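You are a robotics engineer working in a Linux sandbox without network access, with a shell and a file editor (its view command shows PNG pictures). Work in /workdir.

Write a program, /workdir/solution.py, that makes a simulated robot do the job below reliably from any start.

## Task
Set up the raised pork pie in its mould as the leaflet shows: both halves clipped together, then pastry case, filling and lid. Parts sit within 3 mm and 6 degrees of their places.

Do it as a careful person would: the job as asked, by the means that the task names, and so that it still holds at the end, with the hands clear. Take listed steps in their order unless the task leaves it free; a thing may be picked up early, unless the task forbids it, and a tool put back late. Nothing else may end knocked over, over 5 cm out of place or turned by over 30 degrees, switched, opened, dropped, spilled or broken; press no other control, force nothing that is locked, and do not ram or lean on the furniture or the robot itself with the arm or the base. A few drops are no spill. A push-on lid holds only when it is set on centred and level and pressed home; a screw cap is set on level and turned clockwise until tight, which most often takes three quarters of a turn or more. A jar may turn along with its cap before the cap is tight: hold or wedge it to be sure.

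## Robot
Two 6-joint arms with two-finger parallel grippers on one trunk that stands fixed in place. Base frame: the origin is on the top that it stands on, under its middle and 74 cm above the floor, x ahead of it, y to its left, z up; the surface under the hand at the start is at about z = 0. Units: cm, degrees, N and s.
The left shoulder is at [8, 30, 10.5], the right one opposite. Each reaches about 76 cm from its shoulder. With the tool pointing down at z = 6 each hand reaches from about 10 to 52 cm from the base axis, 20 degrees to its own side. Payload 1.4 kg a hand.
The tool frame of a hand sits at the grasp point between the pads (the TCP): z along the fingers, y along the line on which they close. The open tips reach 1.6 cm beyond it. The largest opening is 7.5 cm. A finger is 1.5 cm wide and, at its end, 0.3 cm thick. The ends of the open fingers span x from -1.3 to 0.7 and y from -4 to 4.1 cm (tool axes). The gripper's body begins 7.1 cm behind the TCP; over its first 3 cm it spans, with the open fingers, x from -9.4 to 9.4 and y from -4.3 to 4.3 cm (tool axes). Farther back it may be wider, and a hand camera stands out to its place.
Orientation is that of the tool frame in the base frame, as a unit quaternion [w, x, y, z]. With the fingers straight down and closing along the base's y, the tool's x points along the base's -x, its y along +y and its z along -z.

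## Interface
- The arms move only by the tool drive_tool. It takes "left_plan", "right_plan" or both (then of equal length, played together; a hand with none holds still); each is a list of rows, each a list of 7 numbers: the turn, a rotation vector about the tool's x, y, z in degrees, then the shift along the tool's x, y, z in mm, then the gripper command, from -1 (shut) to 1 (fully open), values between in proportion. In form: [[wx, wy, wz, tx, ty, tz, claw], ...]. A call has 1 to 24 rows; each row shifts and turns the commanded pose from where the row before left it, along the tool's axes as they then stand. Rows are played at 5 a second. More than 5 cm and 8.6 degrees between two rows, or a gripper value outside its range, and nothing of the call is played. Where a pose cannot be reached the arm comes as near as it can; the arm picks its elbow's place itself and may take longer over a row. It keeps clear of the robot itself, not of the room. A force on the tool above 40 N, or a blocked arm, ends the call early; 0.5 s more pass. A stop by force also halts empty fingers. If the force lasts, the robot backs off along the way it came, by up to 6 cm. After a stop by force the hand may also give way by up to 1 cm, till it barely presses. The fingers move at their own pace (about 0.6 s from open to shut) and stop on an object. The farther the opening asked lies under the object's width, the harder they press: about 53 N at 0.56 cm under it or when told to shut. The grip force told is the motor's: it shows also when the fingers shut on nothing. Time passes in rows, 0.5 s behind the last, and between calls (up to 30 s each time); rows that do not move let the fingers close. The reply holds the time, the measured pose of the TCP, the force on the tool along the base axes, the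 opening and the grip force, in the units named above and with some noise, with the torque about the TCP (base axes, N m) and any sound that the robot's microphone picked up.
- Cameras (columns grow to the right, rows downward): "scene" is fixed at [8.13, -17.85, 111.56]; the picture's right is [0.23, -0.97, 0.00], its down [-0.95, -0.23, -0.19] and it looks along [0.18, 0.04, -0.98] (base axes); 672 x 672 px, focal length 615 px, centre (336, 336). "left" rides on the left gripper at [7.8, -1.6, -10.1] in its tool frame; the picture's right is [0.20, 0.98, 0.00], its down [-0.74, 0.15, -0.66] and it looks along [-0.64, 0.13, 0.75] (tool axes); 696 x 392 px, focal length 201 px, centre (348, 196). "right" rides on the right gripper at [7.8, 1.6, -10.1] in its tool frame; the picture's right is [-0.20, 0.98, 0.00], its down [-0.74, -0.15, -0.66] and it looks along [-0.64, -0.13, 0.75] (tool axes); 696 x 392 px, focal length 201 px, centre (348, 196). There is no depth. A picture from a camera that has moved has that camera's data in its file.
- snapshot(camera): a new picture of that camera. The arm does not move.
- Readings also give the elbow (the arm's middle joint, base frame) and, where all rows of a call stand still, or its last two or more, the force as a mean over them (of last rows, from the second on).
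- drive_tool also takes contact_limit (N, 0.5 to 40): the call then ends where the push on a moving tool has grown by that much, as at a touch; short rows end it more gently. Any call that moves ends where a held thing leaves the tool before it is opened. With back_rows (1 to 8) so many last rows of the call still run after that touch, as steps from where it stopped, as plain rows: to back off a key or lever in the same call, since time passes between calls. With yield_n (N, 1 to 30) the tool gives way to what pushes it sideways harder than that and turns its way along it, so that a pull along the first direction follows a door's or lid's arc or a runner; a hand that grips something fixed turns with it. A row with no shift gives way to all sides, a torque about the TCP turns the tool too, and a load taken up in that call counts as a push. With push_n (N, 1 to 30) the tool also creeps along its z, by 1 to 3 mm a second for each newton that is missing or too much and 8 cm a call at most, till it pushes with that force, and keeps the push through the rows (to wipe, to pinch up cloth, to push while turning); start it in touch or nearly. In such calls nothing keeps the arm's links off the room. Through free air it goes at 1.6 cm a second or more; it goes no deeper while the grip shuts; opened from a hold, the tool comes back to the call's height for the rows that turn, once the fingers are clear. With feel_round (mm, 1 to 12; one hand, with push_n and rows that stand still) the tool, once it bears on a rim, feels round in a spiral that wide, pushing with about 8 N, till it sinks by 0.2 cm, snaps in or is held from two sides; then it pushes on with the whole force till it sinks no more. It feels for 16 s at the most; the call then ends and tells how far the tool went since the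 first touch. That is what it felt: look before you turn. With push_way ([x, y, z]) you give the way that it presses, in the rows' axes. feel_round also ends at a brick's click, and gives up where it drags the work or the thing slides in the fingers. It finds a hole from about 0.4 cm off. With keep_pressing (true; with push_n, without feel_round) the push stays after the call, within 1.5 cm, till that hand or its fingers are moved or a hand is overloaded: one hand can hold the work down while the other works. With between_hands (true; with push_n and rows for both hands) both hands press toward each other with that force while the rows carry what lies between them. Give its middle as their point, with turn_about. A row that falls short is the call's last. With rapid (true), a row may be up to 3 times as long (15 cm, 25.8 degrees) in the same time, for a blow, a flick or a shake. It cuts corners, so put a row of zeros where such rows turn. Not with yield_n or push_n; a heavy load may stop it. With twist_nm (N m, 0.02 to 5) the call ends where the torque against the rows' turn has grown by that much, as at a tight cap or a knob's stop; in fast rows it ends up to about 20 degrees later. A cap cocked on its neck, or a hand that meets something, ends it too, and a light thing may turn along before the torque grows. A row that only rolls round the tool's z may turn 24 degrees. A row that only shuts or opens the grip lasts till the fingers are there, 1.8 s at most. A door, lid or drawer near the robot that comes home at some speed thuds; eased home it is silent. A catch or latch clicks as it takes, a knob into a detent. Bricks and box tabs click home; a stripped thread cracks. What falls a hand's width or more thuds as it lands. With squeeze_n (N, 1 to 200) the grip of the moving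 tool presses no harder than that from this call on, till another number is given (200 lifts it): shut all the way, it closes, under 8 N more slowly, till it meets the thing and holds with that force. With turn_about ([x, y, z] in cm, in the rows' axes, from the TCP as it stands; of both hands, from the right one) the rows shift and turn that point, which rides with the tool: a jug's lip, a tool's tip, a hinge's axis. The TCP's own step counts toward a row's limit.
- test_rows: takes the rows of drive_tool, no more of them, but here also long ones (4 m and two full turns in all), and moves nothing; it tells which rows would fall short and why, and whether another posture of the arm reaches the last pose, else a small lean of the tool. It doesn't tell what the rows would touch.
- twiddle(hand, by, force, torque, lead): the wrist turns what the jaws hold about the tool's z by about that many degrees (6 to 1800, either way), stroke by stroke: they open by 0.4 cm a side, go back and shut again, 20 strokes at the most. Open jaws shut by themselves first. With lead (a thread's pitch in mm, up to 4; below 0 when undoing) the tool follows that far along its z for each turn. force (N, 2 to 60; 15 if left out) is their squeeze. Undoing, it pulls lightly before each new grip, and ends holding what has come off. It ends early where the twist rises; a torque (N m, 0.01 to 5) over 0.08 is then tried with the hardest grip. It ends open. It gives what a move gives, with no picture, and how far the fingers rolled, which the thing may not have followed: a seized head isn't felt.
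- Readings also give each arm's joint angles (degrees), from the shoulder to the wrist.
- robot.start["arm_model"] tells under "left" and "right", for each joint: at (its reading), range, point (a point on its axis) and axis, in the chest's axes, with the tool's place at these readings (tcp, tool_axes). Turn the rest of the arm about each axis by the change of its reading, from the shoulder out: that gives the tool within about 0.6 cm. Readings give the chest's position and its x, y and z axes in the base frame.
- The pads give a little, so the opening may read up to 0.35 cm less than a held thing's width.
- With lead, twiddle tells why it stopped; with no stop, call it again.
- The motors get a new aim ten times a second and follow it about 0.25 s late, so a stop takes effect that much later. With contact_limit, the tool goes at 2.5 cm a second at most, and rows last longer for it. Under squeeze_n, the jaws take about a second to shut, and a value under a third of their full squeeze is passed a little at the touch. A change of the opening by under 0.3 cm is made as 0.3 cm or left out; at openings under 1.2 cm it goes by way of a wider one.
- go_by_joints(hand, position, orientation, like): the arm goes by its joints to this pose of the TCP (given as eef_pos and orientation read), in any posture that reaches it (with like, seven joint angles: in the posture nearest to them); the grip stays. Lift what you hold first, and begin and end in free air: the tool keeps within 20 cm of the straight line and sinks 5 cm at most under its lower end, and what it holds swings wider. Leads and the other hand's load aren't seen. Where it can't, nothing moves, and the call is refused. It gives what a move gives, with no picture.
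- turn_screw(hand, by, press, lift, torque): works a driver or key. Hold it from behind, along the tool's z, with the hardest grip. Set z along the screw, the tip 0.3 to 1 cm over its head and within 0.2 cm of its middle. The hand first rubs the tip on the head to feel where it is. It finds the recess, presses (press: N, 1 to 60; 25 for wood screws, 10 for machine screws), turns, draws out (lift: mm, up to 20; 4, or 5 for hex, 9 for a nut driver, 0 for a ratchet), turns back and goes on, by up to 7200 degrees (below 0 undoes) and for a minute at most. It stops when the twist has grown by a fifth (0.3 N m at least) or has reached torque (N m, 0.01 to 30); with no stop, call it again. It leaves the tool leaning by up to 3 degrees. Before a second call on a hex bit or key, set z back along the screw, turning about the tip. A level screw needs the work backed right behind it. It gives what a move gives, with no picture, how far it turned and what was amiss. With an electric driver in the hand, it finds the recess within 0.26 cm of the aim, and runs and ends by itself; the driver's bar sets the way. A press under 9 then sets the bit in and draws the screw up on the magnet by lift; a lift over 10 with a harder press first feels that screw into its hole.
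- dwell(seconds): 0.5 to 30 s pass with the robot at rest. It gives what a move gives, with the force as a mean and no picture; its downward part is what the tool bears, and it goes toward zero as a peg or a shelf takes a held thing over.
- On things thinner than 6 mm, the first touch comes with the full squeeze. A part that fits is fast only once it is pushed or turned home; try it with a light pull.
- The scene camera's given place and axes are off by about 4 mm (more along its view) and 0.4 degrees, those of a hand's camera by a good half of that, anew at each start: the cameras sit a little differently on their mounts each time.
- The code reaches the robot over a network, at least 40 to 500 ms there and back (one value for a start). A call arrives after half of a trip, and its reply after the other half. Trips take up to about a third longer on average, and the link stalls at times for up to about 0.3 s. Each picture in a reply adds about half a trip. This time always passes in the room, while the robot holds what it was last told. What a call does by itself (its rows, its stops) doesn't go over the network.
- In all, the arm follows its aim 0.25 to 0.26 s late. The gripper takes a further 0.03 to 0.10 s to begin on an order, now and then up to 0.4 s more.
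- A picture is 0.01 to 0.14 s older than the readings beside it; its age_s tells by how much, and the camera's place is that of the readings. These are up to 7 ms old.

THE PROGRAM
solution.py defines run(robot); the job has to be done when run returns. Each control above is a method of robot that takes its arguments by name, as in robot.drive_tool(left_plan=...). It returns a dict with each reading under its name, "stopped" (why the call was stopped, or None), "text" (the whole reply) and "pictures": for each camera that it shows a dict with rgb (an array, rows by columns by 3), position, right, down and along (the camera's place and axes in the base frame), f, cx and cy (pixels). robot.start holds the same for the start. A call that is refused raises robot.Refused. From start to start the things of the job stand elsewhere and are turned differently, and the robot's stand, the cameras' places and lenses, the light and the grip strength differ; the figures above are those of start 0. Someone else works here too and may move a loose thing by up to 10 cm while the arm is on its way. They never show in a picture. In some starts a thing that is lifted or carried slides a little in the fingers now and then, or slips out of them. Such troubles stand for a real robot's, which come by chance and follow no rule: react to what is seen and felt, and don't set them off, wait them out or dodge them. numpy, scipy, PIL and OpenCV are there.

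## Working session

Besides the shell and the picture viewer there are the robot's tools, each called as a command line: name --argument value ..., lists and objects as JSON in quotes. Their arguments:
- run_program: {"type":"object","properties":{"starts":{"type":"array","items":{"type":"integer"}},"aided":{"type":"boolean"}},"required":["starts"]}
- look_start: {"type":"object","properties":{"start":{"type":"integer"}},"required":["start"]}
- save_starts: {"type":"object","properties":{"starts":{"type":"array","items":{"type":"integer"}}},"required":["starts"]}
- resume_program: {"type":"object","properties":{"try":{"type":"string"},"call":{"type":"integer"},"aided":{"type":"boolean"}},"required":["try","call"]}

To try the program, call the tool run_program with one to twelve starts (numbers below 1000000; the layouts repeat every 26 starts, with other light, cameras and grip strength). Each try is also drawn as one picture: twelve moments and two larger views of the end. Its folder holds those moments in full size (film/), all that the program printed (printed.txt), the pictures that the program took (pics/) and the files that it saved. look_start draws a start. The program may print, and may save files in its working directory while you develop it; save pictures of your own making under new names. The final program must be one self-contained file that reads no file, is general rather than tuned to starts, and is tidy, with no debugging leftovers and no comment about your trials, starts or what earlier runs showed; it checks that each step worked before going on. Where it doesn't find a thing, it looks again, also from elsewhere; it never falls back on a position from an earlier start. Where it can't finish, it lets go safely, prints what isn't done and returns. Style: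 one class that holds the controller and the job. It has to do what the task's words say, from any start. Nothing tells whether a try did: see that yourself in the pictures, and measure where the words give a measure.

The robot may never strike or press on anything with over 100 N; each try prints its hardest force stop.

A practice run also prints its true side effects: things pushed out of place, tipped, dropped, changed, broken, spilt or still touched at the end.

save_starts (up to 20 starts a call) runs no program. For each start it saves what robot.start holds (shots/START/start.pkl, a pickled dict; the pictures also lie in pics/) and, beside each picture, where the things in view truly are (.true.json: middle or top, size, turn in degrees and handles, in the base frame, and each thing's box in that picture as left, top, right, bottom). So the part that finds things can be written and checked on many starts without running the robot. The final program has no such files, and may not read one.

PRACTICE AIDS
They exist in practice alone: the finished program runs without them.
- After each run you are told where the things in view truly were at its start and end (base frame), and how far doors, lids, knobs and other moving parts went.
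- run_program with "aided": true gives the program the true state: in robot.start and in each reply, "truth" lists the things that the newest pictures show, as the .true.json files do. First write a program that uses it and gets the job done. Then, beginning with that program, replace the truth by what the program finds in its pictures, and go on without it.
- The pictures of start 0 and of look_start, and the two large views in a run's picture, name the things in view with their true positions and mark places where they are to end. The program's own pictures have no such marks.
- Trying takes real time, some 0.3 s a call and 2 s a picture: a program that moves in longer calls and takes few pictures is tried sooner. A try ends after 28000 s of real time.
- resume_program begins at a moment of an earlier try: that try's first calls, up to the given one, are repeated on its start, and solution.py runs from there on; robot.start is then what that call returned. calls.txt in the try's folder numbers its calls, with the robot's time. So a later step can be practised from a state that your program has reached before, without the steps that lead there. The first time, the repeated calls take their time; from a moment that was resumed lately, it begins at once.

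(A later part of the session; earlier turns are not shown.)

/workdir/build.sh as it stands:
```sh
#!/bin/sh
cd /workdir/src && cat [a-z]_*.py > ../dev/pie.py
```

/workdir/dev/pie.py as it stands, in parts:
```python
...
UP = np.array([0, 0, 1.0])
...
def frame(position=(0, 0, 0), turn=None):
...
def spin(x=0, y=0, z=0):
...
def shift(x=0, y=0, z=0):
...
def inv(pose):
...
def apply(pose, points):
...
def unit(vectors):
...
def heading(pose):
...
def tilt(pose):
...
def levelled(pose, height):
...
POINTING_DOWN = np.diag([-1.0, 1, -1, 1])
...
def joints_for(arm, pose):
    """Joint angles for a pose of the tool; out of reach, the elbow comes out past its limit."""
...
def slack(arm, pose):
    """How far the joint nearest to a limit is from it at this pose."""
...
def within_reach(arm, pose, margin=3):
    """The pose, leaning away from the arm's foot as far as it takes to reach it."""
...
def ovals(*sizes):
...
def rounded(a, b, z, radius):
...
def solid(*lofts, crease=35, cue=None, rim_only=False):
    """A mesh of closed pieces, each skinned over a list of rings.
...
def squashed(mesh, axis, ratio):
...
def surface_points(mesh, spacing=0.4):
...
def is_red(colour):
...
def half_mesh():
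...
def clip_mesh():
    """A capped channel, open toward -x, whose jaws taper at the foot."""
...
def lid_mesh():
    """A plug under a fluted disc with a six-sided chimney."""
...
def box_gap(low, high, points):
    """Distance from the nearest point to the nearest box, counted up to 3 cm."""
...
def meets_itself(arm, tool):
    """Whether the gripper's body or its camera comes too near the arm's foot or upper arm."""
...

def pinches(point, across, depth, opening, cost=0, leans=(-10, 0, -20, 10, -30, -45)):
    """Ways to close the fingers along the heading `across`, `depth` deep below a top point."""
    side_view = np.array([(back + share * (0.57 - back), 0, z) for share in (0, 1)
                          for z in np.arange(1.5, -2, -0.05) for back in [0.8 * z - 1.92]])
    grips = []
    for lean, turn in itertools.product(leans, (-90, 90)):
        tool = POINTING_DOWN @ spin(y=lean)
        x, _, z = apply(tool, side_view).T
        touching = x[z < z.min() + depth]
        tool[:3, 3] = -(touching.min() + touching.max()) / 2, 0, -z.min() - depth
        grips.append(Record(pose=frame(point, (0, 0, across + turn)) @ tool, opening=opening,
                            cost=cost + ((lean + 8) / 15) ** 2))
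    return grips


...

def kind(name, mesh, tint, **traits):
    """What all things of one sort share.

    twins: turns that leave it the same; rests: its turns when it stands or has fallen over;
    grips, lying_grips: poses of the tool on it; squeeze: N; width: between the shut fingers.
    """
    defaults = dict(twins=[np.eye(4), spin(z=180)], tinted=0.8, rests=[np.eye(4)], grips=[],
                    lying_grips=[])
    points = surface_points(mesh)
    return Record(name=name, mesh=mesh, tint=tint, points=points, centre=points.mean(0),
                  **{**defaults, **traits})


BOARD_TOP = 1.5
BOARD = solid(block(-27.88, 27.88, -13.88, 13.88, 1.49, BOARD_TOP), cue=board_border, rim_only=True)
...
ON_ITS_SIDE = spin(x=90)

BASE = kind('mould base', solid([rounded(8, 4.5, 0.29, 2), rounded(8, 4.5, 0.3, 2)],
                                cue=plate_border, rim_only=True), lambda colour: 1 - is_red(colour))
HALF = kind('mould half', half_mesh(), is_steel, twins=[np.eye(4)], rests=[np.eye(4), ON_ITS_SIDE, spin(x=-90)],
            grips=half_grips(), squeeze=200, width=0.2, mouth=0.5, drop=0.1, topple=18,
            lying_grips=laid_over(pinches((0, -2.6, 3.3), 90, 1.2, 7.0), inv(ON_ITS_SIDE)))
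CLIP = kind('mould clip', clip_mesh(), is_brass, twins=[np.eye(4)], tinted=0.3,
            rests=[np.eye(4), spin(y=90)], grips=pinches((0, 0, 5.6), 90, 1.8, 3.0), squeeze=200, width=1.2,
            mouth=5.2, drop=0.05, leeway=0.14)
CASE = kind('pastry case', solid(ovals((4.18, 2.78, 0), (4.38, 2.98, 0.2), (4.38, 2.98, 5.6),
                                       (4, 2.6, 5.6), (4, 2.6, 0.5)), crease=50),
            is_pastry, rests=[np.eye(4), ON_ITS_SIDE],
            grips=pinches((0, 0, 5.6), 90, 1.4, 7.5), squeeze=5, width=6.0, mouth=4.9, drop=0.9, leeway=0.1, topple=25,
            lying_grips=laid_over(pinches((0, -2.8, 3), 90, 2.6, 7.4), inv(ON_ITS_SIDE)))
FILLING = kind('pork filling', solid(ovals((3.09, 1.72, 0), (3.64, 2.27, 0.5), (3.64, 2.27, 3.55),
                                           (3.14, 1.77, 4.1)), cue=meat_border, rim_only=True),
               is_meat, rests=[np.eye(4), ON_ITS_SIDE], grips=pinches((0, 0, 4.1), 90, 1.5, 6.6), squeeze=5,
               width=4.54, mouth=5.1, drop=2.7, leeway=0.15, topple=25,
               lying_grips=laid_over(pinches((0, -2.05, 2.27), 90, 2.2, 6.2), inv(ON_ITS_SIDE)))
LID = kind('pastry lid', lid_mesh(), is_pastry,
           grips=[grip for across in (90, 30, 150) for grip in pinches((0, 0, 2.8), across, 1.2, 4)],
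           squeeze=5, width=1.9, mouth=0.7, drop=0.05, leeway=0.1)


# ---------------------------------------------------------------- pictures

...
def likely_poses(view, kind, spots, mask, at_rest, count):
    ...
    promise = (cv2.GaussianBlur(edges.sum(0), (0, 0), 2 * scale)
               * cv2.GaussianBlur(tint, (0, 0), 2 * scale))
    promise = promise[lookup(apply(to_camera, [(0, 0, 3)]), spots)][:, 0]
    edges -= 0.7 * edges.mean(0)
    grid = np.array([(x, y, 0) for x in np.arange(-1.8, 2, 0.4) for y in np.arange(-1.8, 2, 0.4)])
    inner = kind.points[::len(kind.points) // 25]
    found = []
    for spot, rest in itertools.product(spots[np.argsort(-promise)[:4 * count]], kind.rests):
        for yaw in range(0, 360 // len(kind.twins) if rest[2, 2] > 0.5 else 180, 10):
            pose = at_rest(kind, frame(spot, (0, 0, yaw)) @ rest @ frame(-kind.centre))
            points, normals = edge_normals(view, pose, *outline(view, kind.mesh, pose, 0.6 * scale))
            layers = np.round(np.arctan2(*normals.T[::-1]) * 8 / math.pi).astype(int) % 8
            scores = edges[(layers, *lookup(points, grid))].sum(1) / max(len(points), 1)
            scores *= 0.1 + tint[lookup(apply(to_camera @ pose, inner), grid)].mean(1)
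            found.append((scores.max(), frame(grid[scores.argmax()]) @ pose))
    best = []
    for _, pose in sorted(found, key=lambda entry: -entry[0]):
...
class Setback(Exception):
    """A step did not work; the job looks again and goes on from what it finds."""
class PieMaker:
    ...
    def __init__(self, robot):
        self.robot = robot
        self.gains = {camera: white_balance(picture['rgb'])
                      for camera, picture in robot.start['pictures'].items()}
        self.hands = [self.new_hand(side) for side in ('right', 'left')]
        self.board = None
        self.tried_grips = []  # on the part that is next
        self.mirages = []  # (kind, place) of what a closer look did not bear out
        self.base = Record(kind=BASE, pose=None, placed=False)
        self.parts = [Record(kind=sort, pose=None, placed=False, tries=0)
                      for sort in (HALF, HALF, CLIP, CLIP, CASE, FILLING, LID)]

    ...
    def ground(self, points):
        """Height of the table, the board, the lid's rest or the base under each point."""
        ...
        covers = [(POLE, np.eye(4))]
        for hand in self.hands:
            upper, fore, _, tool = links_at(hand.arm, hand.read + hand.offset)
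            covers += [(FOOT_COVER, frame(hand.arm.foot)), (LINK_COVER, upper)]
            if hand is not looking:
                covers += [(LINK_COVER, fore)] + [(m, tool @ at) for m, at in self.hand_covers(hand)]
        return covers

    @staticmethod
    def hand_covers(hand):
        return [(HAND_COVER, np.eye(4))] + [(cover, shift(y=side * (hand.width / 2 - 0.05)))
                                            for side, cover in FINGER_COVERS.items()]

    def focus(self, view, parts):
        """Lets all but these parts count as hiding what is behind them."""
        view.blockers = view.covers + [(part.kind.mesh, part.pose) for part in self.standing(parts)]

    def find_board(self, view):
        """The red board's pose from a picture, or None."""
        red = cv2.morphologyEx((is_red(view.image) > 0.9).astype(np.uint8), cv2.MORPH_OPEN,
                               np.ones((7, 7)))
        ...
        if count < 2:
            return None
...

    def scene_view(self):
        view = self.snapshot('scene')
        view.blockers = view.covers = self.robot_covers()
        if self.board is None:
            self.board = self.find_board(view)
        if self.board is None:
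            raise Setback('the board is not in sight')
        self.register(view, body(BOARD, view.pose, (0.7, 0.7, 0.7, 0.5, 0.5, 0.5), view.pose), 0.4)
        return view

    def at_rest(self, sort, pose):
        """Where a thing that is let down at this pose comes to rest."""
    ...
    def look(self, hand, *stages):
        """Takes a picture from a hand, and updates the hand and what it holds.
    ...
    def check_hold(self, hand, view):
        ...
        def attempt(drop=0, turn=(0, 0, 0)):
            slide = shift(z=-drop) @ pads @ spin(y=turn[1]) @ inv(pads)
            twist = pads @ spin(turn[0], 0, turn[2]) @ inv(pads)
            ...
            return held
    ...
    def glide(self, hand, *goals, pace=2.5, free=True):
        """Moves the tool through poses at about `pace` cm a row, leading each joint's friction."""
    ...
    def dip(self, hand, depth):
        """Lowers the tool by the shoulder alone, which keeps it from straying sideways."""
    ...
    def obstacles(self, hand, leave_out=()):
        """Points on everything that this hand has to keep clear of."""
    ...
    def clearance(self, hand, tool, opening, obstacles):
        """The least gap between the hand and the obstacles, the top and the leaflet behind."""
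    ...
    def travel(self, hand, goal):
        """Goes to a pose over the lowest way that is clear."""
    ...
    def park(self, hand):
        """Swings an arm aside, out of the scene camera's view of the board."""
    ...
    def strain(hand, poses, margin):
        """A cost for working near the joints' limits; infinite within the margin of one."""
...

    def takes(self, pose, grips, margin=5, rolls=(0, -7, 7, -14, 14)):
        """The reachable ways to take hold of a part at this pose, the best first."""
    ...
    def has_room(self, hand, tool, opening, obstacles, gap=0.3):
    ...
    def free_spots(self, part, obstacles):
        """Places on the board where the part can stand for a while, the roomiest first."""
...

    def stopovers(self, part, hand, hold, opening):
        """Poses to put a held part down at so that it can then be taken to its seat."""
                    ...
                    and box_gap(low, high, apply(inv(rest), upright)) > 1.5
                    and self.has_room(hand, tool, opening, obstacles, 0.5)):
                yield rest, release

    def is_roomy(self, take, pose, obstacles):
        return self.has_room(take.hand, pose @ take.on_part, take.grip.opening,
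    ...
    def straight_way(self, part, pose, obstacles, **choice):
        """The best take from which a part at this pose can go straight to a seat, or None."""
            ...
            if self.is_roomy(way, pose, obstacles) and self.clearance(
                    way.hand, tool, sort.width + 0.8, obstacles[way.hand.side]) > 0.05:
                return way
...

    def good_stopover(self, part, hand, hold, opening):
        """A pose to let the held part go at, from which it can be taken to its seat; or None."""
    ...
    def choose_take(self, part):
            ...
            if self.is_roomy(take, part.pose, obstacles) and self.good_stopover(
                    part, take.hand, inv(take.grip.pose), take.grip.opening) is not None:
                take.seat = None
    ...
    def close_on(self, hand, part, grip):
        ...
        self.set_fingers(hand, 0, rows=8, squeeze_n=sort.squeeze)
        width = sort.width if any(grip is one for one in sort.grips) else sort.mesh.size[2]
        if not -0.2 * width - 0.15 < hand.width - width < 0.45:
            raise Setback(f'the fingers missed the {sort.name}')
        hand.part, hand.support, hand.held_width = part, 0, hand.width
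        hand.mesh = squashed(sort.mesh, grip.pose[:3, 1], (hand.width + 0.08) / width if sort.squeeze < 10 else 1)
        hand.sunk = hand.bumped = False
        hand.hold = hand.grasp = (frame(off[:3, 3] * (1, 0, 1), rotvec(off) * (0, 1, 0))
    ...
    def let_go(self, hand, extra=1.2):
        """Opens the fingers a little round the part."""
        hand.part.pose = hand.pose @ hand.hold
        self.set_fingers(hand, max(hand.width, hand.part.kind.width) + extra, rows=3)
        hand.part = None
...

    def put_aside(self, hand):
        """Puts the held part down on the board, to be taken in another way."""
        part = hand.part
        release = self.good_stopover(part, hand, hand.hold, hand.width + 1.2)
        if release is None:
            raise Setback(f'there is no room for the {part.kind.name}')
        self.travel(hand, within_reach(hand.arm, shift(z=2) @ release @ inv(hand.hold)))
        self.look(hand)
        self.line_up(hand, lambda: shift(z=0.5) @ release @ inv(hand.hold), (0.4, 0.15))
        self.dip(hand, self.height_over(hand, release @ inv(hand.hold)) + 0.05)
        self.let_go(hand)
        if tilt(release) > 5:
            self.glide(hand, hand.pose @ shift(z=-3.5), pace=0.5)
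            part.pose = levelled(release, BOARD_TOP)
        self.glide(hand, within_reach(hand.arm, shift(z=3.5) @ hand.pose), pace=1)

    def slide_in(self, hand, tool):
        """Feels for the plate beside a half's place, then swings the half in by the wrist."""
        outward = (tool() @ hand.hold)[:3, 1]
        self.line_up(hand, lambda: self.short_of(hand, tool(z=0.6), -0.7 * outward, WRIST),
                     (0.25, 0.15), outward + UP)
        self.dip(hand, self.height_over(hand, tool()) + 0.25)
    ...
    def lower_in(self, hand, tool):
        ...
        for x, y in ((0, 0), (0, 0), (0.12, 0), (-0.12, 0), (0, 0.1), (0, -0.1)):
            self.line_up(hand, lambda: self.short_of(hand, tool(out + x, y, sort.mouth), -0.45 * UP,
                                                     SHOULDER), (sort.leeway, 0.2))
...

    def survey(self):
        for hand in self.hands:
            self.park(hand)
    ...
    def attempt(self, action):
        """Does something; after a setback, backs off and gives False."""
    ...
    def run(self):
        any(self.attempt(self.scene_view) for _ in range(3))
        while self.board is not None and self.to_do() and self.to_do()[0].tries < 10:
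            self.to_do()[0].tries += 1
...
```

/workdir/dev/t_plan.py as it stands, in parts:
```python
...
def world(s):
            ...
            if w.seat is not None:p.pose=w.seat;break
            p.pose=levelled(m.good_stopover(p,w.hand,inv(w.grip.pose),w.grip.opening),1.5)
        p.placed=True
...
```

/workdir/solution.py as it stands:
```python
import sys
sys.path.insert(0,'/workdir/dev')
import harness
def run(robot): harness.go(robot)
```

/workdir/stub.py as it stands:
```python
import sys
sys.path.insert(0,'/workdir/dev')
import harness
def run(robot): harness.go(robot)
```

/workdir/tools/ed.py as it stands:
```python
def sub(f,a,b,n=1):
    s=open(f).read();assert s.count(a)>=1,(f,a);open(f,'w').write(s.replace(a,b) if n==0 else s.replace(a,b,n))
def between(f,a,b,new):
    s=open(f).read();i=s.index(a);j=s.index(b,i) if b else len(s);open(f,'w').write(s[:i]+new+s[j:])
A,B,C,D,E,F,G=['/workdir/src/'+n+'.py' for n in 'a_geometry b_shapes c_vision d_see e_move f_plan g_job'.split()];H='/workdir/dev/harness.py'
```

View /tmp/m.png

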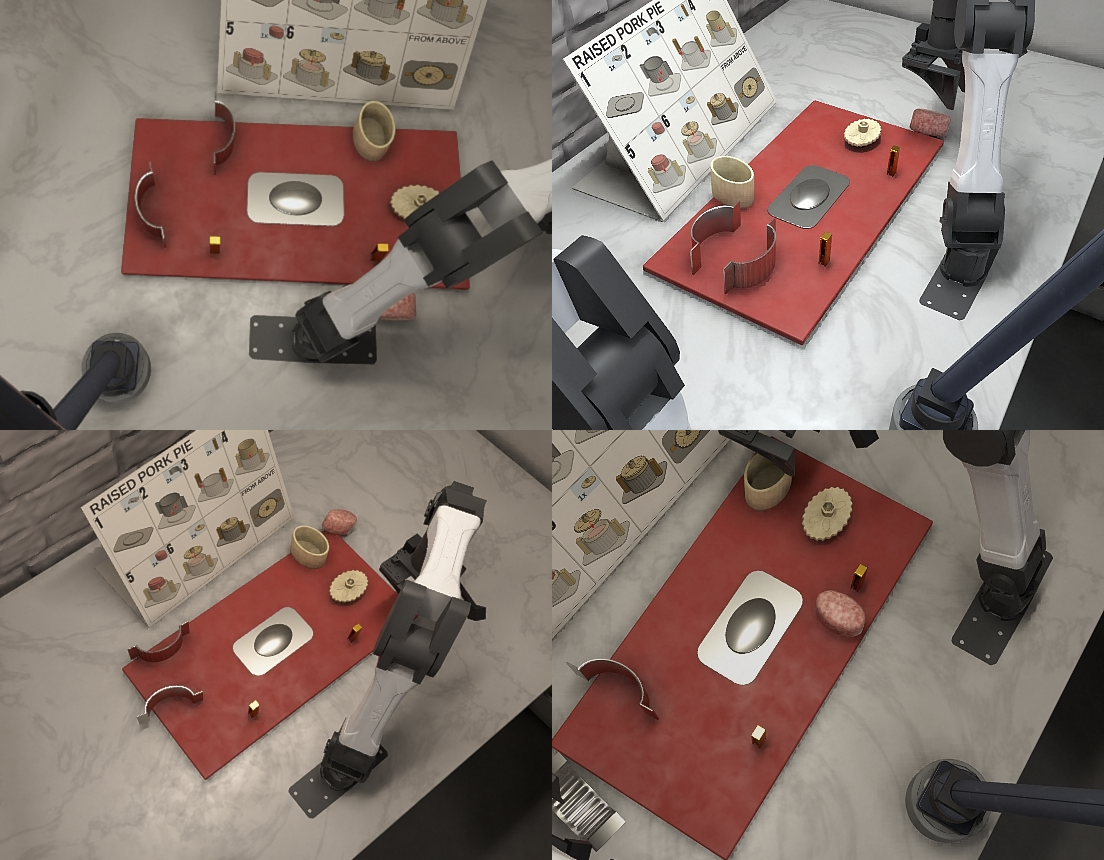

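```bash
cd /workdir; PYTHONPATH=tools python3 - <<'E'
from ed import *
between(B,"def pinches(","def kind(",'''def pinches(point, across, depth, width, opening, cost=0, leans=(-10, 0, -20, 10, -30, -45, 20)):
    """Ways to close the fingers along the heading `across`, `depth` deep below a top point."""
    side_view = np.array([(back + share * (0.57 - back), 0, z) for share in (0, 1)
                          for z in np.arange(1.5, -2, -0.05) for back in [0.8 * z - 1.92]])
    grips = []
    for lean, turn in itertools.product(leans, (-90, 90)):
        tool = POINTING_DOWN @ spin(y=lean)
        x, _, z = apply(tool, side_view).T
        touching = x[z < z.min() + depth]
        tool[:3, 3] = -(touching.min() + touching.max()) / 2, 0, -z.min() - depth
        grips.append(Record(pose=frame(point, (0, 0, across + turn)) @ tool, width=width,
                            opening=opening, cost=cost + ((lean + 8) / 15) ** 2))
    return grips


def end_pinches(mesh, depth):
    """Ways to take a thing that lies on its side by its top and its foot."""
    length = mesh.size[2]
    grips = pinches((0, -length / 2, mesh.corners[:, 1].max()), 90, depth, length, length + 2)
    return [Record(**{**vars(grip), 'pose': inv(ON_ITS_SIDE) @ grip.pose}) for grip in grips]


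def half_grips():
    grips = []
    for angle, cost in [(90, 0), (70, 2), (110, 2), (50, 6), (130, 6)]:
        c, s = math.cos(math.radians(angle)), math.sin(math.radians(angle))
        across = math.degrees(math.atan2(s / 3.2, c / 4.6))
        grips += pinches((4.6 * c, 3.2 * s, 5.2), across, 2.2, 0.2, 2.6, cost)
    return grips


''')
between(B,"def kind(","BOARD_TOP =",'''def kind(name, mesh, tint, lying_depth=None, **traits):
    """What all things of one sort share.

    twins: turns that leave it the same; rests: its turns when it stands or has fallen over;
    grips, lying_grips: poses of the tool on it; squeeze: N; topple: a tilt from which it stands up;
    mouth, drop: its heights over its place where it enters and where it is let go;
    leeway: how well it has to be lined up.
    """
    defaults = dict(twins=[np.eye(4), spin(z=180)], tinted=0.8, rests=[np.eye(4)], grips=[])
    points = surface_points(mesh)
    return Record(name=name, mesh=mesh, tint=tint, points=points, centre=points.mean(0),
                  lying_grips=end_pinches(mesh, lying_depth) if lying_depth else [],
                  **{**defaults, **traits})


''')
between(B,"BASE = kind(",None,'''BASE = kind('mould base',
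            solid([rounded(8, 4.5, 0.29, 2), rounded(8, 4.5, 0.3, 2)], cue=plate_border, rim_only=True),
            lambda colour: 1 - is_red(colour))
HALF = kind('mould half', half_mesh(), is_steel, twins=[np.eye(4)],
            rests=[np.eye(4), ON_ITS_SIDE, spin(x=-90)], grips=half_grips(), squeeze=200,
            lying_depth=0.9, topple=22, mouth=0.5, drop=0.1)
CLIP = kind('mould clip', clip_mesh(), is_brass, twins=[np.eye(4)], tinted=0.3,
            rests=[np.eye(4), spin(y=90)], grips=pinches((0, 0, 5.6), 90, 1.8, 1.2, 3), squeeze=200,
            mouth=5.2, drop=0.05, leeway=0.14)
CASE = kind('pastry case',
            solid(ovals((4.18, 2.78, 0), (4.38, 2.98, 0.2), (4.38, 2.98, 5.6), (4, 2.6, 5.6),
                        (4, 2.6, 0.5)), crease=50),
            is_pastry, rests=[np.eye(4), ON_ITS_SIDE], grips=pinches((0, 0, 5.6), 90, 1.4, 6, 7.5),
            squeeze=5, lying_depth=1.6, topple=20, mouth=4.9, drop=0.9, leeway=0.1)
FILLING = kind('pork filling',
               solid(ovals((3.09, 1.72, 0), (3.64, 2.27, 0.5), (3.64, 2.27, 3.55), (3.14, 1.77, 4.1)),
                     cue=meat_border, rim_only=True),
               is_meat, rests=[np.eye(4), ON_ITS_SIDE], grips=pinches((0, 0, 4.1), 90, 1.5, 4.54, 6.6),
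               squeeze=5, lying_depth=1.6, topple=28, mouth=5.1, drop=2.7, leeway=0.15)
LID = kind('pastry lid', lid_mesh(), is_pastry,
           grips=[grip for across in (90, 30, 150) for grip in pinches((0, 0, 2.8), across, 1.2, 1.9, 4)],
           squeeze=5, mouth=0.7, drop=0.05, leeway=0.1)

''')
sub(F,"sort.width + 0.8","way.grip.width + 0.8")
sub(F,"and self.has_room(hand, tool, opening, obstacles, 0.5)):","and self.clearance(hand, tool, opening, obstacles) > (0.1 if on_its_side else 0.5)):")
sub(F,"inv(take.grip.pose), take.grip.opening) is not None","inv(take.grip.pose), take.grip.width + 0.7) is not None")
sub(G,"""        width = sort.width if any(grip is one for one in sort.grips) else sort.mesh.size[2]
        if not -0.2 * width - 0.15 < hand.width - width < 0.45:""","""        if not -0.2 * grip.width - 0.15 < hand.width - grip.width < 0.45:""")
sub(G,"""        hand.part, hand.support, hand.held_width = part, 0, hand.width
        hand.mesh = squashed(sort.mesh, grip.pose[:3, 1], (hand.width + 0.08) / width if sort.squeeze < 10 else 1)
""","""        hand.part, hand.grip, hand.support, hand.held_width = part, grip, 0, hand.width
        ratio = (hand.width + 0.08) / grip.width if sort.squeeze < 10 else 1
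        hand.mesh = squashed(sort.mesh, grip.pose[:3, 1], ratio)
""")
sub(G,"hand.part.kind.width) + extra","hand.grip.width) + extra")
E
sed -i 's/inv(w.grip.pose),w.grip.opening)/inv(w.grip.pose),w.grip.width+.7)/' dev/t_plan.py
./build.sh; cd dev; export OMP_NUM_THREADS=1; timeout 500 python3 t_plan.py 0 20 22 23 25 21 24 2 8 16
cat > /tmp/a.py <<'E'
import sys;sys.path.insert(0,'/workdir/dev')
from t_plan import *
for s in (2,8,16):
    m=world(s);p=m.parts[5];print(s,apply(p.pose,p.kind.centre),heading(p.pose),tilt(p.pose),p.pose[:3,2],p.pose[:3,1])
    h=m.hands[0];ob=m.obstacles(h,[p])
    for g in (p.kind.lying_grips if tilt(p.pose)>55 else p.kind.grips):
        T=p.pose@g.pose;print('  ',joints_for(h.arm,T).round(),round(slack(h.arm,T)),meets_itself(h.arm,T),round(m.clearance(h,T,g.opening,ob),1))
E
python3 /tmp/a.py
```

```text
0 0s half:r2 half:r2 clip:r3 clip:r3 case:r4 filling:r1* filling:r6 lid:r2
20 0s half:r4 half:r2 clip:r4 clip:r3 case:r4 filling:r2* filling:r4 lid:r2
22 0s half:r2 half:r2 clip:r3 clip:r3 case:r4 filling:r1* filling:r3 lid:r2
23 0s half:l3 half:l4 clip:r3 clip:r1* clip:r4 case:r3 filling:r1* filling:l3 lid:r2
25 0s half:r2 half:r2 clip:r4 clip:r3 case:r5 filling:r1* filling:r4 lid:r2
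21 0s half:l1* half:l2 half:r5 clip:r3 clip:r1* clip:r4 case:r4 filling:r2 lid:r2
24 0s half:r1* half:r2 half:r3 clip:r4 clip:r3 case:r4 filling:r3 lid:r2
2 0s half:r2 half:r2 clip:r4 clip:r3 case:r3 filling:r5* filling:r4 lid:r2
8 0s half:r2 half:r2 clip:r4 clip:r3 case:r3 filling FAIL lid:r2
16 0s half:r2 half:r2 clip:r3 clip:r3 case:r4 filling FAIL lid:r2
2 [ 11.5  -42.09   2.34] 89.0 90.0 [ 1.   -0.02  0.  ] [-0.  0.  1.]
   [ -63.  -30.  144.   75.   -5. -153.] -35 True -1
   [-67. -32. 145.  58.   4.  24.] 25 True -1
   [ -56.  -40.  149.   71.    0. -145.] -27 True -1
   [-71. -21. 140.  61.   0.  20.] 27 True -1
   [ -69.  -19.  138.   80.   -8. -159.] -41 True -1
   [-61. -43. 149.  56.  10.  29.] 21 True -1
   [ -44.  -50.  154.   69.    7. -134.] -16 True -1
   [-74. -11. 135.  65.  -3.  17.] 23 True -1
   [ -72.   -9.  133.   84.   -9. -163.] -45 False 1.4
   [-52. -53. 153.  56.  19.  35.] 17 True -1
   [ -76.    6.  126.   91.  -11. -169.] -51 False 0.7
   [-29. -63. 159.  60.  39.  54.] 11 True -1
   [ -29.  -56.  158.   68.   18. -119.] -1 True -1
   [-76.  -1. 131.  69.  -5.  15.] 19 False 1.4
8 [ 23.7 -62.5   2.5] -160.28725565798587 28.28906666461061 [ 0.09 -0.46  0.88] [ 0.33 -0.82 -0.47]
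   [-66.  56.  45. 106.   4.  92.] -18 False 1.4
   [-64.  57.  44. 106. -17. -86.] -18 False 1.2
   [-69.  55.  50. 103.  -4.  89.] -15 False 1.3
   [-60.  57.  44. 106.  -9. -83.] -18 False 1.2
   [-62.  58.  41. 110.  12.  95.] -22 False 1.3
   [-67.  56.  46. 106. -25. -89.] -18 False 1.2
   [-73.  54.  54. 101. -13.  85.] -13 False 1.2
   [-57.  59.  43. 107.  -0. -80.] -19 False 1.3
   [-59.  61.  38. 113.  20.  99.] -25 False 1.3
   [-71.  56.  49. 105. -34. -93.] -17 False 1.3
   [-53.  64.  34. 118.  32. 105.] -30 False 0.7
   [ -76.   56.   53.  106.  -46. -100.] -18 False -0.5
   [-76.  54.  58.  99. -21.  82.] -11 False 1.2
   [-53.  60.  44. 107.   8. -77.] -19 False 1.2
16 [ 47.07 -66.64   2.91] 59.37165370656711 23.575444482795707 [ 0.03 -0.4   0.92] [-0.88  0.43  0.21]
   [ -46.   74.   14.  114.  -24. -111.] -26 False 2.3
   [-48.  74.  14. 107.  -5.  69.] -19 False -0.7
   [ -43.   73.   14.  111.  -16. -108.] -23 False -0.8
   [-50.  76.  14. 109. -14.  66.] -21 False 0.2
   [ -49.   76.   14.  119.  -32. -116.] -31 False 2.4
   [-45.  73.  14. 105.   4.  71.] -17 False -1.5
   [ -41.   73.   14.  108.   -7. -104.] -20 False -1.6
   [-52.  78.  14. 113. -22.  63.] -25 False 2.5
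   [ -51.   78.   14.  124.  -40. -122.] -36 False 0.6
   [-42.  72.  14. 103.  13.  74.] -15 False -2.3
   [ -54.   82.   14.  135.  -50. -135.] -47 False -2.3
   [-38.  72.  14. 101.  27.  77.] -14 False -3.4
   [ -38.   73.   14.  105.    2. -102.] -17 False -2.2
   [-54.  81.  14. 116. -30.  59.] -28 False 2.2
```

```bash
cd /workdir; PYTHONPATH=tools python3 - <<'E'
from ed import *
sub(B,"""    twins: turns that leave it the same; rests: its turns when it stands or has fallen over;
    grips, lying_grips: poses of the tool on it; squeeze: N; topple: a tilt from which it stands up;
""","""    twins, flips: turns that leave it looking the same; rests: its turns standing and fallen over;
    grips, lying_grips, spare_grips: poses of the tool on it; squeeze: the grip's force in N;
    topple: a tilt from which it falls onto its foot;
""")
sub(B,"def kind(name, mesh, tint, lying_depth=None, **traits):","def kind(name, mesh, tint, reversible=False, lying_depth=None, **traits):")
sub(B,"""    defaults = dict(twins=[np.eye(4), spin(z=180)], tinted=0.8, rests=[np.eye(4)], grips=[])
""","""    defaults = dict(twins=[np.eye(4), spin(z=180)], tinted=0.8, rests=[np.eye(4)], grips=[],
                    spare_grips=[])
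""")
sub(B,"""                  lying_grips=end""","""                  flips=[np.eye(4)] + reversible * [shift(z=mesh.size[2]) @ spin(y=180)],
                  lying_grips=end""")
sub(B,"            lying_depth=0.9,","            reversible=True, lying_depth=0.9,")
sub(B,"""               squeeze=5, lying_depth=1.6, topple=28,""","""               spare_grips=pinches((0, 0, 4.1), 0, 1.9, 7.28, 7.5, cost=8), squeeze=5,
               reversible=True, lying_depth=1.6, topple=28,""")
sub(C,"range(0, 360 // len(kind.twins) if rest[2, 2] > 0.5 else 180, 10)","range(0, 360 // len(kind.twins if rest[2, 2] > 0.5 else kind.flips), 10)")
sub(D,"placed=False, tries=0)","placed=False, tries=0, fell=None)")
sub(D,"""        if self.board is None:
            self.board = self.find_board(view)
        if self.board is None:
            raise Setback('the board is not in sight')
""","""        if anew:
            board = self.find_board(view)
            if board is None:
                raise Setback('the board is not in sight')
            self.board = board
""")
sub(D,"def scene_view(self):","def scene_view(self, anew=False):")
sub(D,"slide = shift(z=-drop) @ pads @ spin(y=turn[1]) @ inv(pads)","slide = frame(-drop * self.way_out(hand.pose)) @ pads @ spin(y=turn[1]) @ inv(pads)")
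between(F,"    @staticmethod\n    def backed_off","    def takes(",'''    @staticmethod
    def way_out(tool):
        """The steepest way up along the faces of the fingers."""
        return unit(UP - tool[2, 1] * tool[:3, 1])

    def backed_off(self, tool, distance):
        return frame(distance * self.way_out(tool)) @ tool

''')
between(F,"    def stopovers(","    def is_roomy",'''    def stopovers(self, part, hand, grip, hold):
        """Poses to stand a held part at, each with the pose to let it go at."""
        sort, obstacles = part.kind, self.obstacles(hand, [part])
        upright = obstacles[obstacles[:, 2] > BOARD_TOP + 0.2]
        low, high = sort.mesh.corners.min(0, keepdims=True), sort.mesh.corners.max(0, keepdims=True)
        foot = sort.mesh.middle * (1, 1, 0)
        by_its_ends = abs(hold[1, 2]) > 0.8
        for spot, yaw in itertools.product(self.free_spots(part, obstacles), range(0, 360, 20)):
            rest = frame(spot, (0, 0, yaw)) @ frame(-foot)
            release = rest @ spin(x=sort.topple if by_its_ends else 0)
            release[2, 3] += BOARD_TOP - apply(release, sort.mesh.corners)[:, 2].min()
            tool = release @ inv(hold)
            if (self.strain(hand, (tool, shift(z=2) @ tool), 7) < math.inf
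                    and self.ground(apply(rest, sort.mesh.corners * (1.15, 1.3, 1))).all()
                    and box_gap(low, high, apply(inv(rest), upright)) > 1.5
                    and self.clearance(hand, tool, grip.width + 0.7, obstacles) > 0.1
                    and self.clearance(hand, shift(z=0.5) @ tool, grip.opening, upright) > 0.1):
                yield rest, release

''')
between(F,"    def good_stopover(",None,'''    def good_stopover(self, part, hand, grip, hold):
        """A pose to let the held part go at, from which it can be taken to its seat; or None."""
        obstacles = {each.side: self.obstacles(each, [part]) for each in self.hands}
        for rest, release in self.stopovers(part, hand, grip, hold):
            if self.straight_way(part, rest, obstacles, margin=8, rolls=(0,)):
                return release
        return None

    def tell_ends_apart(self, part):
        """Takes a lying part to have fallen with its top away from the board."""
        if part.fell is None:
            place = apply(inv(self.board) @ part.pose, part.kind.centre)[:2]
            axis = np.argmax(np.abs(place) - (28, 14))
            part.fell = self.board[:3, axis] * np.sign(place[axis])
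        poses = [part.pose @ twin @ flip for twin in part.kind.twins for flip in part.kind.flips]
        part.pose = max(poses, key=lambda pose: pose[:3, 2] @ part.fell + 2 * pose[2, 1])
        part.fell = part.pose[:3, 2]

    def choose_take(self, part):
        """How to take a part: for its seat if that can be, else for a stopover."""
        sort = part.kind
        obstacles = {hand.side: self.obstacles(hand, [part]) for hand in self.hands}
        if tilt(part.pose) > 55:
            self.tell_ends_apart(part)
            grips = sort.lying_grips
        else:
            way = self.straight_way(part, part.pose, obstacles)
            if way:
                return way
            grips = sort.grips + sort.spare_grips
        for take in self.takes(part.pose, grips):
            if self.is_roomy(take, part.pose, obstacles) and self.good_stopover(
                    part, take.hand, take.grip, inv(take.grip.pose)) is not None:
                take.seat = None
                return take
        raise Setback(f'the {sort.name} cannot be reached')

''')
between(G,"    def put_aside(","    def slide_in",'''    def put_aside(self, hand):
        """Stands the held part on the board, to be taken in another way, or else puts it back."""
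        part = hand.part
        release = self.good_stopover(part, hand, hand.grip, hand.hold)
        if release is None:
            release = part.pose
        self.travel(hand, within_reach(hand.arm, shift(z=2.5) @ release @ inv(hand.hold)))
        self.look(hand)
        self.glide(hand, within_reach(hand.arm, shift(z=0.7) @ release @ inv(hand.hold), 0), pace=0.6)
        self.look(hand)
        points = apply(hand.pose @ hand.hold, part.kind.points)
        self.dip(hand, (points[:, 2] - self.ground(points)).min() + 0.05)
        if abs(hand.pose[2, 1]) > 0.6:
            self.let_go(hand, 0.7)
            self.glide(hand, within_reach(hand.arm, hand.pose @ shift(z=-3.5), 0), pace=0.5)
        else:
            self.let_go(hand)
        part.pose = self.at_rest(part.kind, levelled(part.pose, 0) if tilt(part.pose) < 45 else part.pose)
        self.glide(hand, within_reach(hand.arm, shift(z=3.5) @ hand.pose), pace=1)

''')
sub(G,"-0.45 * UP","-0.6 * UP")
sub(G,"""        any(self.attempt(self.scene_view) for _ in range(3))
""","""        any(self.attempt(self.get_bearings) for _ in range(3))
""")
sub(G,"""    def survey(self):
""","""    def get_bearings(self):
        \"\"\"Finds the board roughly, to move the arms clear of it, and then again in full view.\"\"\"
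        self.scene_view(anew=True)
        for hand in self.hands:
            self.park(hand)
        self.scene_view(anew=True)

    def survey(self):
""")
E
sed -i 's/inv(w.grip.pose),w.grip.width+.7)/w.grip,inv(w.grip.pose))/' dev/t_plan.py
./build.sh; cd dev; export OMP_NUM_THREADS=1; timeout 500 python3 t_plan.py $(seq 0 25)
```

```text
0 0s half:r2 half:r2 clip:r3 clip:r3 case:r4 filling:r1* filling:r3 lid:r2
1 0s half:l4 half:l2 clip:r2 clip:r1* clip:r4 case:r2 filling:r2 lid:r2
2 0s half:r2 half:r2 clip:r4 clip:r3 case:r3 filling:r5* filling:r3 lid:r2
3 0s half:r2 half:r4 clip:r3 clip:r3 case:r3 filling:r4 lid:r2
4 0s half:r2 half:r3 clip:r4 clip:r3 case:r5 filling:r3 lid:r2
5 0s half:r2 half:r3 clip:r4 clip:r2 case:r3 filling:r3 lid:r2
6 0s half:l2 half:l4 clip:l3 clip:r1* clip:r5 case:r3 filling:r3 lid:r2
7 0s half:l2 half:r4 clip:r2 clip:r1* clip:r3 case:r2 filling:r3 lid:r2
8 0s half:r2 half:r2 clip:r4 clip:r3 case:r3 filling:r11* filling:r3 lid:r2
9 0s half:l2 half:l4 clip:l3 clip:r1* clip:l4 case:r3 filling:l2 lid:r2
10 0s half:r2 half:r2 clip:r4 clip:r3 case:r4 filling:r3 lid:r2
11 0s half:r2 half:r2 clip:r3 clip:r3 case:r3 filling:r3 lid:r2
12 0s half:r2 half:r4 clip:r3 clip:r3 case:r3 filling:r3 lid:r2
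13 0s half:r4 half:r2 clip:r4 clip:r3 case:r4 filling:r3 lid:r2
14 0s half:r2 half:r2 clip:r3 clip:r3 case:r3 filling:r4 lid:r2
15 0s half:l2 half:l2 clip:l3 clip:r1* clip:l4 case:r5 filling:r3 lid:r2
16 0s half:r2 half:r2 clip:r3 clip:r3 case:r4 filling:r16* filling:r3 lid:r2
17 0s half:l3 half:l10 clip:r3 clip:r1* clip:l3 case:r4 filling:r3 lid:r2
18 0s half:l2 half:l9 clip:r3 clip:r1* clip:r4 case:r4 filling:r3 lid:r2
19 0s half:l2 half:l2 clip:l3 clip:r1* clip:l4 case:r3 filling:r3 lid:r2
20 0s half:r4 half:r2 clip:r4 clip:r3 case:r4 filling:r2* filling:r3 lid:r2
21 1s half FAIL half:l2 clip:r3 clip:r1* clip:r4 case:r4 filling:r2 lid:r2
22 0s half:r2 half:r2 clip:r3 clip:r3 case:r4 filling:r1* filling:r3 lid:r2
23 0s half:l3 half:l4 clip:r3 clip:r1* clip:r4 case:r3 filling:r1* filling:l3 lid:r2
24 0s half:l1* half:r2 half:r2 clip:r4 clip:r3 case:r4 filling:r3 lid:r2
25 0s half:r2 half:r2 clip:r4 clip:r3 case:r5 filling:r1* filling:r3 lid:r2
```

```bash
cd /workdir/dev; export OMP_NUM_THREADS=1; cat > /tmp/a.py <<'E'
import sys;sys.path.insert(0,'/workdir/dev')
from t_plan import *
for s in (21,24):
    m=world(s);p=m.parts[0];m.tell_ends_apart(p);print(s,m.board[:2,3],apply(p.pose,p.kind.centre),heading(p.pose),tilt(p.pose),p.pose[:3,2],p.pose[:3,1])
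    ob={h.side:m.obstacles(h,[p]) for h in m.hands}
    for t in m.takes(p.pose,p.kind.lying_grips):
        T=p.pose@t.on_part;h=t.hand;st=list(m.stopovers(p,h,t.grip,inv(t.grip.pose)));print('  ',h.side,joints_for(h.arm,T).round(),round(m.clearance(h,T,t.grip.opening,ob[h.side]),1),len(st),sum(m.straight_way(p,r,ob,margin=8,rolls=(0,)) is not None for r,_ in st))
E
python3 /tmp/a.py
```

```text
21 [34. -7.] [40.67 24.93  1.84] 168.0 90.0 [0.21 0.98 0.  ] [-0. -0.  1.]
   left [ -8.  19. 101.  50.   1.   3.] 0.9 0 0
   left [ -8.  10. 113.  37.   1.   4.] 0.9 0 0
   left [-9. 28. 89. 63. -0.  3.] 0.8 0 0
   left [ -8.   2. 124.  23.   2.   4.] 0.8 0 0
   left [-9. 38. 75. 77. -1.  3.] 0.8 0 0
   left [ -7.  -6. 140.   1.   3.   3.] 0.8 0 0
24 [ 34. -32.] [24.96 -3.31  2.64] -125.00000000000001 90.0 [-0.82  0.57  0.  ] [ 0. -0.  1.]
   right [ 55.  14. 106.  50.  -0.  -0.] 1.6 0 0
   left [-62.  26.  89.  60.   9.  63.] 1.6 8 8
   right [ 55.   5. 117.  38.  -0.  -0.] 1.6 0 0
   right [55. 23. 95. 62. -0. -0.] 1.7 5 5
   left [-57.  22.  95.  55.  18.  66.] 1.6 7 7
   left [-65.  31.  83.  66.   0.  60.] 1.7 23 23
   right [ 54.  -3. 128.  25.  -0.  -0.] 1.6 0 0
   left [-53.  20. 100.  51.  28.  69.] 1.6 7 7
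   left [ -55.   23.   94.   62.    0. -110.] 1.7 22 22
   left [ -50.   21.  100.   57.   10. -106.] 1.6 1 1
   left [-69.  36.  77.  73.  -8.  56.] 1.6 5 5
   right [55. 33. 83. 75.  0. -0.] 1.6 0 0
   left [ -46.   20.  104.   52.   20. -102.] 1.5 0 0
   left [-47.  18. 106.  44.  44.  73.] 1.6 2 2
   right [ 54. -13. 143.   4.  -0.  -0.] 1.0 0 0
   left [-74.  37.  79.  71. -20.  51.] 1.9 0 0
```

```bash
cd /workdir/dev; export OMP_NUM_THREADS=1; cat > /tmp/a.py <<'E'
import sys;sys.path.insert(0,'/workdir/dev')
from t_plan import *
import collections
for s in (21,24):
    m=world(s);p=m.parts[0];m.tell_ends_apart(p);sort=p.kind
    for t in m.takes(p.pose,p.kind.lying_grips)[:4]:
        h=t.hand;hold=inv(t.grip.pose);ob=m.obstacles(h,[p]);up=ob[ob[:,2]>1.7];low, high = sort.mesh.corners.min(0, keepdims=True), sort.mesh.corners.max(0, keepdims=True)
        c=collections.Counter();cl=[]
        for spot,yaw in itertools.product(m.free_spots(p,ob),range(0,360,20)):
            rest=frame(spot,(0,0,yaw))@frame(-sort.mesh.middle*(1,1,0));rel=rest@spin(x=sort.topple);rel[2,3]+=1.5-apply(rel,sort.mesh.corners)[:,2].min();T=rel@inv(hold)
            k=(m.strain(h,(T,shift(z=2)@T),7)<1e9,bool(m.ground(apply(rest, sort.mesh.corners * (1.15, 1.3, 1))).all()),box_gap(low, high, apply(inv(rest), up)) > 1.5)
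            if all(k):cl.append((round(m.clearance(h,T,5.9,ob),2),round(m.clearance(h,shift(z=.5)@T,7.2,up),2),meets_itself(h.arm,T)))
            c[k]+=1
        print(s,h.side,{tuple(map(int,k)):v for k,v in c.items()},sorted(cl)[::-max(1,len(cl)//6)])
E
python3 /tmp/a.py | sed 's/np.float64//g'
```

```text
21 left {(0, 1, 1): 114, (0, 0, 1): 230, (1, 0, 1): 60, (0, 0, 0): 304, (1, 0, 0): 104, (0, 1, 0): 274, (1, 1, 1): 16, (1, 1, 0): 86} [((0.03), (0.0), False), ((0.02), (0.0), False), ((0.01), (-0.06), False), ((0.0), (0.0), False), ((0.0), (0.0), False), ((0.0), (0.0), False), ((-0.11), (-0.21), False), ((-0.11), (-0.21), False)]
21 left {(0, 1, 1): 108, (0, 0, 1): 219, (1, 0, 1): 71, (0, 0, 0): 307, (0, 1, 0): 272, (1, 1, 1): 22, (1, 0, 0): 101, (1, 1, 0): 88} [((0.13), (0.02), False), ((0.05), (0.0), False), ((0.0), (0.0), False), ((0.0), (0.0), False), ((0.0), (0.0), False), ((0.0), (0.0), False), ((-0.17), (-0.28), False), ((-0.17), (-0.28), False)]
21 left {(0, 1, 1): 111, (0, 0, 1): 228, (1, 0, 1): 62, (0, 0, 0): 296, (1, 0, 0): 112, (0, 1, 0): 280, (1, 1, 1): 19, (1, 1, 0): 80} [((0.0), (0.0), False), ((0.0), (0.0), False), ((0.0), (0.0), False), ((-0.08), (-0.19), False), ((-0.08), (-0.19), False), ((-0.08), (-0.19), False), ((-0.08), (-0.19), False)]
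21 left {(0, 1, 1): 111, (0, 0, 1): 217, (1, 0, 1): 73, (0, 0, 0): 307, (1, 0, 0): 101, (0, 1, 0): 269, (1, 1, 1): 19, (1, 1, 0): 91} [((0.03), (-0.08), False), ((0.03), (-0.08), False), ((0.0), (-0.08), False), ((0.0), (-0.08), False), ((0.0), (-0.08), False), ((0.0), (-0.38), False), ((-0.21), (-0.38), False)]
24 right {(0, 1, 1): 96, (0, 0, 1): 209, (1, 1, 1): 14, (1, 0, 1): 57, (0, 1, 0): 333, (0, 0, 0): 314, (1, 0, 0): 80, (1, 1, 0): 67} [((0.19), (0.09), False), ((0.19), (0.09), False), ((0.0), (0.01), False), ((0.0), (0.0), False), ((0.0), (0.0), False), ((0.0), (0.0), False), ((-0.06), (-0.16), False)]
24 left {(1, 1, 1): 37, (0, 0, 1): 230, (0, 1, 1): 73, (1, 0, 1): 36, (0, 1, 0): 337, (0, 0, 0): 303, (1, 0, 0): 91, (1, 1, 0): 63} [((0.23), (0.12), False), ((0.19), (0.12), False), ((0.19), (0.09), False), ((0.19), (0.09), False), ((0.19), (0.09), False), ((0.0), (0.0), False), ((0.0), (0.0), False)]
24 right {(0, 1, 1): 96, (0, 0, 1): 214, (1, 0, 1): 52, (1, 1, 1): 14, (0, 1, 0): 335, (0, 0, 0): 309, (1, 0, 0): 85, (1, 1, 0): 65} [((0.13), (0.02), False), ((0.13), (0.02), False), ((0.0), (0.0), False), ((0.0), (0.0), False), ((0.0), (0.0), False), ((0.0), (0.0), False), ((-0.15), (-0.26), False)]
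24 right {(0, 1, 1): 93, (0, 0, 1): 210, (1, 0, 1): 56, (1, 1, 1): 17, (0, 1, 0): 334, (0, 0, 0): 321, (1, 0, 0): 73, (1, 1, 0): 66} [((0.22), (0.11), False), ((0.22), (0.11), False), ((0.11), (0.11), False), ((0.0), (0.0), False), ((0.0), (0.0), False), ((0.0), (0.0), False), ((0.0), (0.0), False), ((0.0), (0.0), False), ((-0.02), (-0.69), False)]
```

```bash
cd /workdir; PYTHONPATH=tools python3 - <<'E'
from ed import *
sub(F,"""            release[2, 3] += BOARD_TOP - apply(release, sort.mesh.corners)[:, 2].min()
""","""            release[2, 3] += BOARD_TOP + 0.2 * by_its_ends - apply(release, sort.mesh.corners)[:, 2].min()
""")
sub(F,"""                    and self.clearance(hand, tool, grip.width + 0.7, obstacles) > 0.1
                    and self.clearance(hand, shift(z=0.5) @ tool, grip.opening, upright) > 0.1):""","""                    and self.has_room(hand, tool, grip.width + (0.7 if by_its_ends else 2), obstacles)):""")
sub(B,"topple=22","topple=24")
sub(G,"""        self.dip(hand, (points[:, 2] - self.ground(points)).min() + 0.05)
        if abs(hand.pose[2, 1]) > 0.6:
""","""        by_its_ends = abs(hand.pose[2, 1]) > 0.6
        self.dip(hand, (points[:, 2] - self.ground(points)).min() + (-0.15 if by_its_ends else 0.05))
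        if by_its_ends:
""")
E
./build.sh; cd dev; export OMP_NUM_THREADS=1; timeout 500 python3 t_plan.py 0 1 2 8 16 20 21 22 23 24 25; cd ..; cp stub.py solution.py
```

```text
0 0s half:r2 half:r2 clip:r3 clip:r3 case:r4 filling:r1* filling:r3 lid:r2
1 0s half:l4 half:l2 clip:r2 clip:r1* clip:r4 case:r2 filling:r2 lid:r2
2 0s half:r2 half:r2 clip:r4 clip:r3 case:r3 filling:r5* filling:r4 lid:r2
8 0s half:r2 half:r2 clip:r4 clip:r3 case:r3 filling:r11* filling:r3 lid:r2
16 0s half:r2 half:r2 clip:r3 clip:r3 case:r4 filling:r16* filling:r3 lid:r2
20 0s half:r4 half:r2 clip:r4 clip:r3 case:r4 filling:r2* filling:r3 lid:r2
21 0s half:l1* half:r2 half:r5 clip:r3 clip:r1* clip:r4 case:r4 filling:r2 lid:r2
22 0s half:r2 half:r2 clip:r3 clip:r3 case:r4 filling:r1* filling:r3 lid:r2
23 0s half:l3 half:l4 clip:r3 clip:r1* clip:r4 case:r3 filling:r1* filling:l3 lid:r2
24 0s half:r1* half:r2 half:r3 clip:r4 clip:r3 case:r4 filling:r3 lid:r2
25 0s half:r2 half:r2 clip:r4 clip:r3 case:r5 filling:r1* filling:r3 lid:r2
```

run_program --starts '[0,24,8]' --aided true

```text
start 0: the program ran to its end; ended at 676 s after 262 calls; force stops 0; side effects: none; picture: runs/022_start0/film.png
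truly, at the start (base frame, cm): mould half middle [28.0, -5.2, 4.1], turned -19.0 degrees; mould half middle [44.2, -12.6, 4.1], turned 18.0 degrees; mould clip middle [24.5, -14.0, 4.3], turned -90.0 degrees; mould clip middle [24.5, -40.0, 4.3], turned -90.0 degrees; pastry case middle [45.8, -46.5, 4.3], turned 142.0 degrees; pork filling middle [16.8, -48.5, 2.3], turned 92.0 degrees; pastry lid middle [33.5, -47.0, 3.7], turned -90.0 degrees; mould base middle [34.0, -27.0, 1.9], turned -90.0 degrees; red prep board middle [34.0, -27.0, 1.8], turned -90.0 degrees
truly, at the end (base frame, cm): mould half middle [32.2, -27.0, 4.4], turned 90.0 degrees; mould clip middle [34.0, -33.0, 4.6], turned -90.0 degrees; mould clip middle [33.8, -20.9, 4.6], turned 90.0 degrees; pastry case middle [33.9, -27.0, 5.0], turned -88.0 degrees; pastry lid middle [34.1, -26.9, 8.6], turned -89.0 degrees
The pie is set up.

start 24: the program ran to its end; ended at 462 s after 165 calls; force stops 0; side effects: none; picture: runs/022_start24/film.png
truly, at the start (base frame, cm): mould half middle [25.0, -3.3, 2.5], turned -125.0 degrees; mould half middle [41.7, -13.0, 4.1], turned -90.0 degrees; mould clip middle [24.5, -19.0, 4.3], turned -90.0 degrees; mould clip middle [24.5, -45.0, 4.3], turned -90.0 degrees; pastry case middle [45.2, -38.4, 4.3], turned 75.0 degrees; pork filling middle [24.0, -56.4, 3.6], turned 26.0 degrees; pastry lid middle [33.5, -52.0, 3.7], turned -90.0 degrees; mould base middle [34.0, -32.0, 1.9], turned -90.0 degrees; red prep board middle [34.0, -32.0, 1.8], turned -90.0 degrees
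truly, at the end (base frame, cm): mould half middle [35.8, -32.0, 4.4], turned 88.0 degrees; mould half middle [31.7, -31.9, 4.4], turned 87.0 degrees; mould clip middle [24.5, -19.0, 4.3], turned -90.0 degrees; mould clip middle [24.5, -45.0, 4.3], turned -90.0 degrees; pastry case middle [45.2, -38.4, 4.3], turned 75.0 degrees; pork filling middle [24.0, -56.4, 3.6], turned 26.0 degrees; pastry lid middle [33.5, -52.0, 3.7], turned -90.0 degrees; mould base middle [33.8, -31.9, 1.9], turned -91.0 degrees; red prep board middle [34.0, -32.0, 1.8], turned -90.0 degrees
Setback: the mould half is not where it was.
Setback: the mould half is 0.4 cm and 2 degrees off its place.
Setback: the mould half is not in the fingers.
Setback: the mould half is not where it was.
Setback: the mould half cannot be reached.
Setback: the mould half cannot be reached.
Setback: the mould half cannot be reached.
Setback: the mould half cannot be reached.
Not in place: mould half, mould clip, mould clip, pastry case, pork filling, pastry lid.

start 8: the program ran to its end; ended at 538 s after 208 calls; force stops 0; side effects: none; picture: runs/022_start8/film.png
truly, at the start (base frame, cm): mould half middle [32.0, -12.2, 4.1], turned 87.0 degrees; mould half middle [41.7, -13.0, 4.1], turned -90.0 degrees; mould clip middle [24.5, -19.0, 4.3], turned -90.0 degrees; mould clip middle [24.5, -45.0, 4.3], turned -90.0 degrees; pastry case middle [45.3, -25.3, 4.3], turned 163.0 degrees; pork filling middle [24.0, -62.5, 2.7], turned -158.0 degrees; pastry lid middle [33.5, -52.0, 3.7], turned -90.0 degrees; mould base middle [34.0, -32.0, 1.9], turned -90.0 degrees; red prep board middle [34.0, -32.0, 1.8], turned -90.0 degrees
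truly, at the end (base frame, cm): mould half middle [40.4, -32.9, 3.4], turned -71.0 degrees; mould half middle [32.4, -32.1, 4.4], turned 91.0 degrees; mould clip middle [34.1, -24.5, 4.6], turned 89.0 degrees; mould clip middle [34.0, -38.1, 4.6], turned -91.0 degrees; pastry case middle [34.1, -32.1, 5.0], turned 95.0 degrees; pork filling middle [24.0, -62.5, 2.7], turned -158.0 degrees; pastry lid middle [33.5, -52.0, 3.7], turned -90.0 degrees; mould base middle [34.1, -32.0, 1.9], turned -90.0 degrees; red prep board middle [34.0, -32.0, 1.8], turned -90.0 degrees
Setback: the pork filling cannot be reached.
Setback: the pork filling cannot be reached.
Setback: the pork filling cannot be reached.
Setback: the pork filling cannot be reached.
Setback: the pork filling cannot be reached.
Setback: the pork filling cannot be reached.
Setback: the pork filling cannot be reached.
Setback: the pork filling cannot be reached.
Setback: the pork filling cannot be reached.
Setback: the pork filling cannot be reached.
Not in place: pork filling, pastry lid.
```

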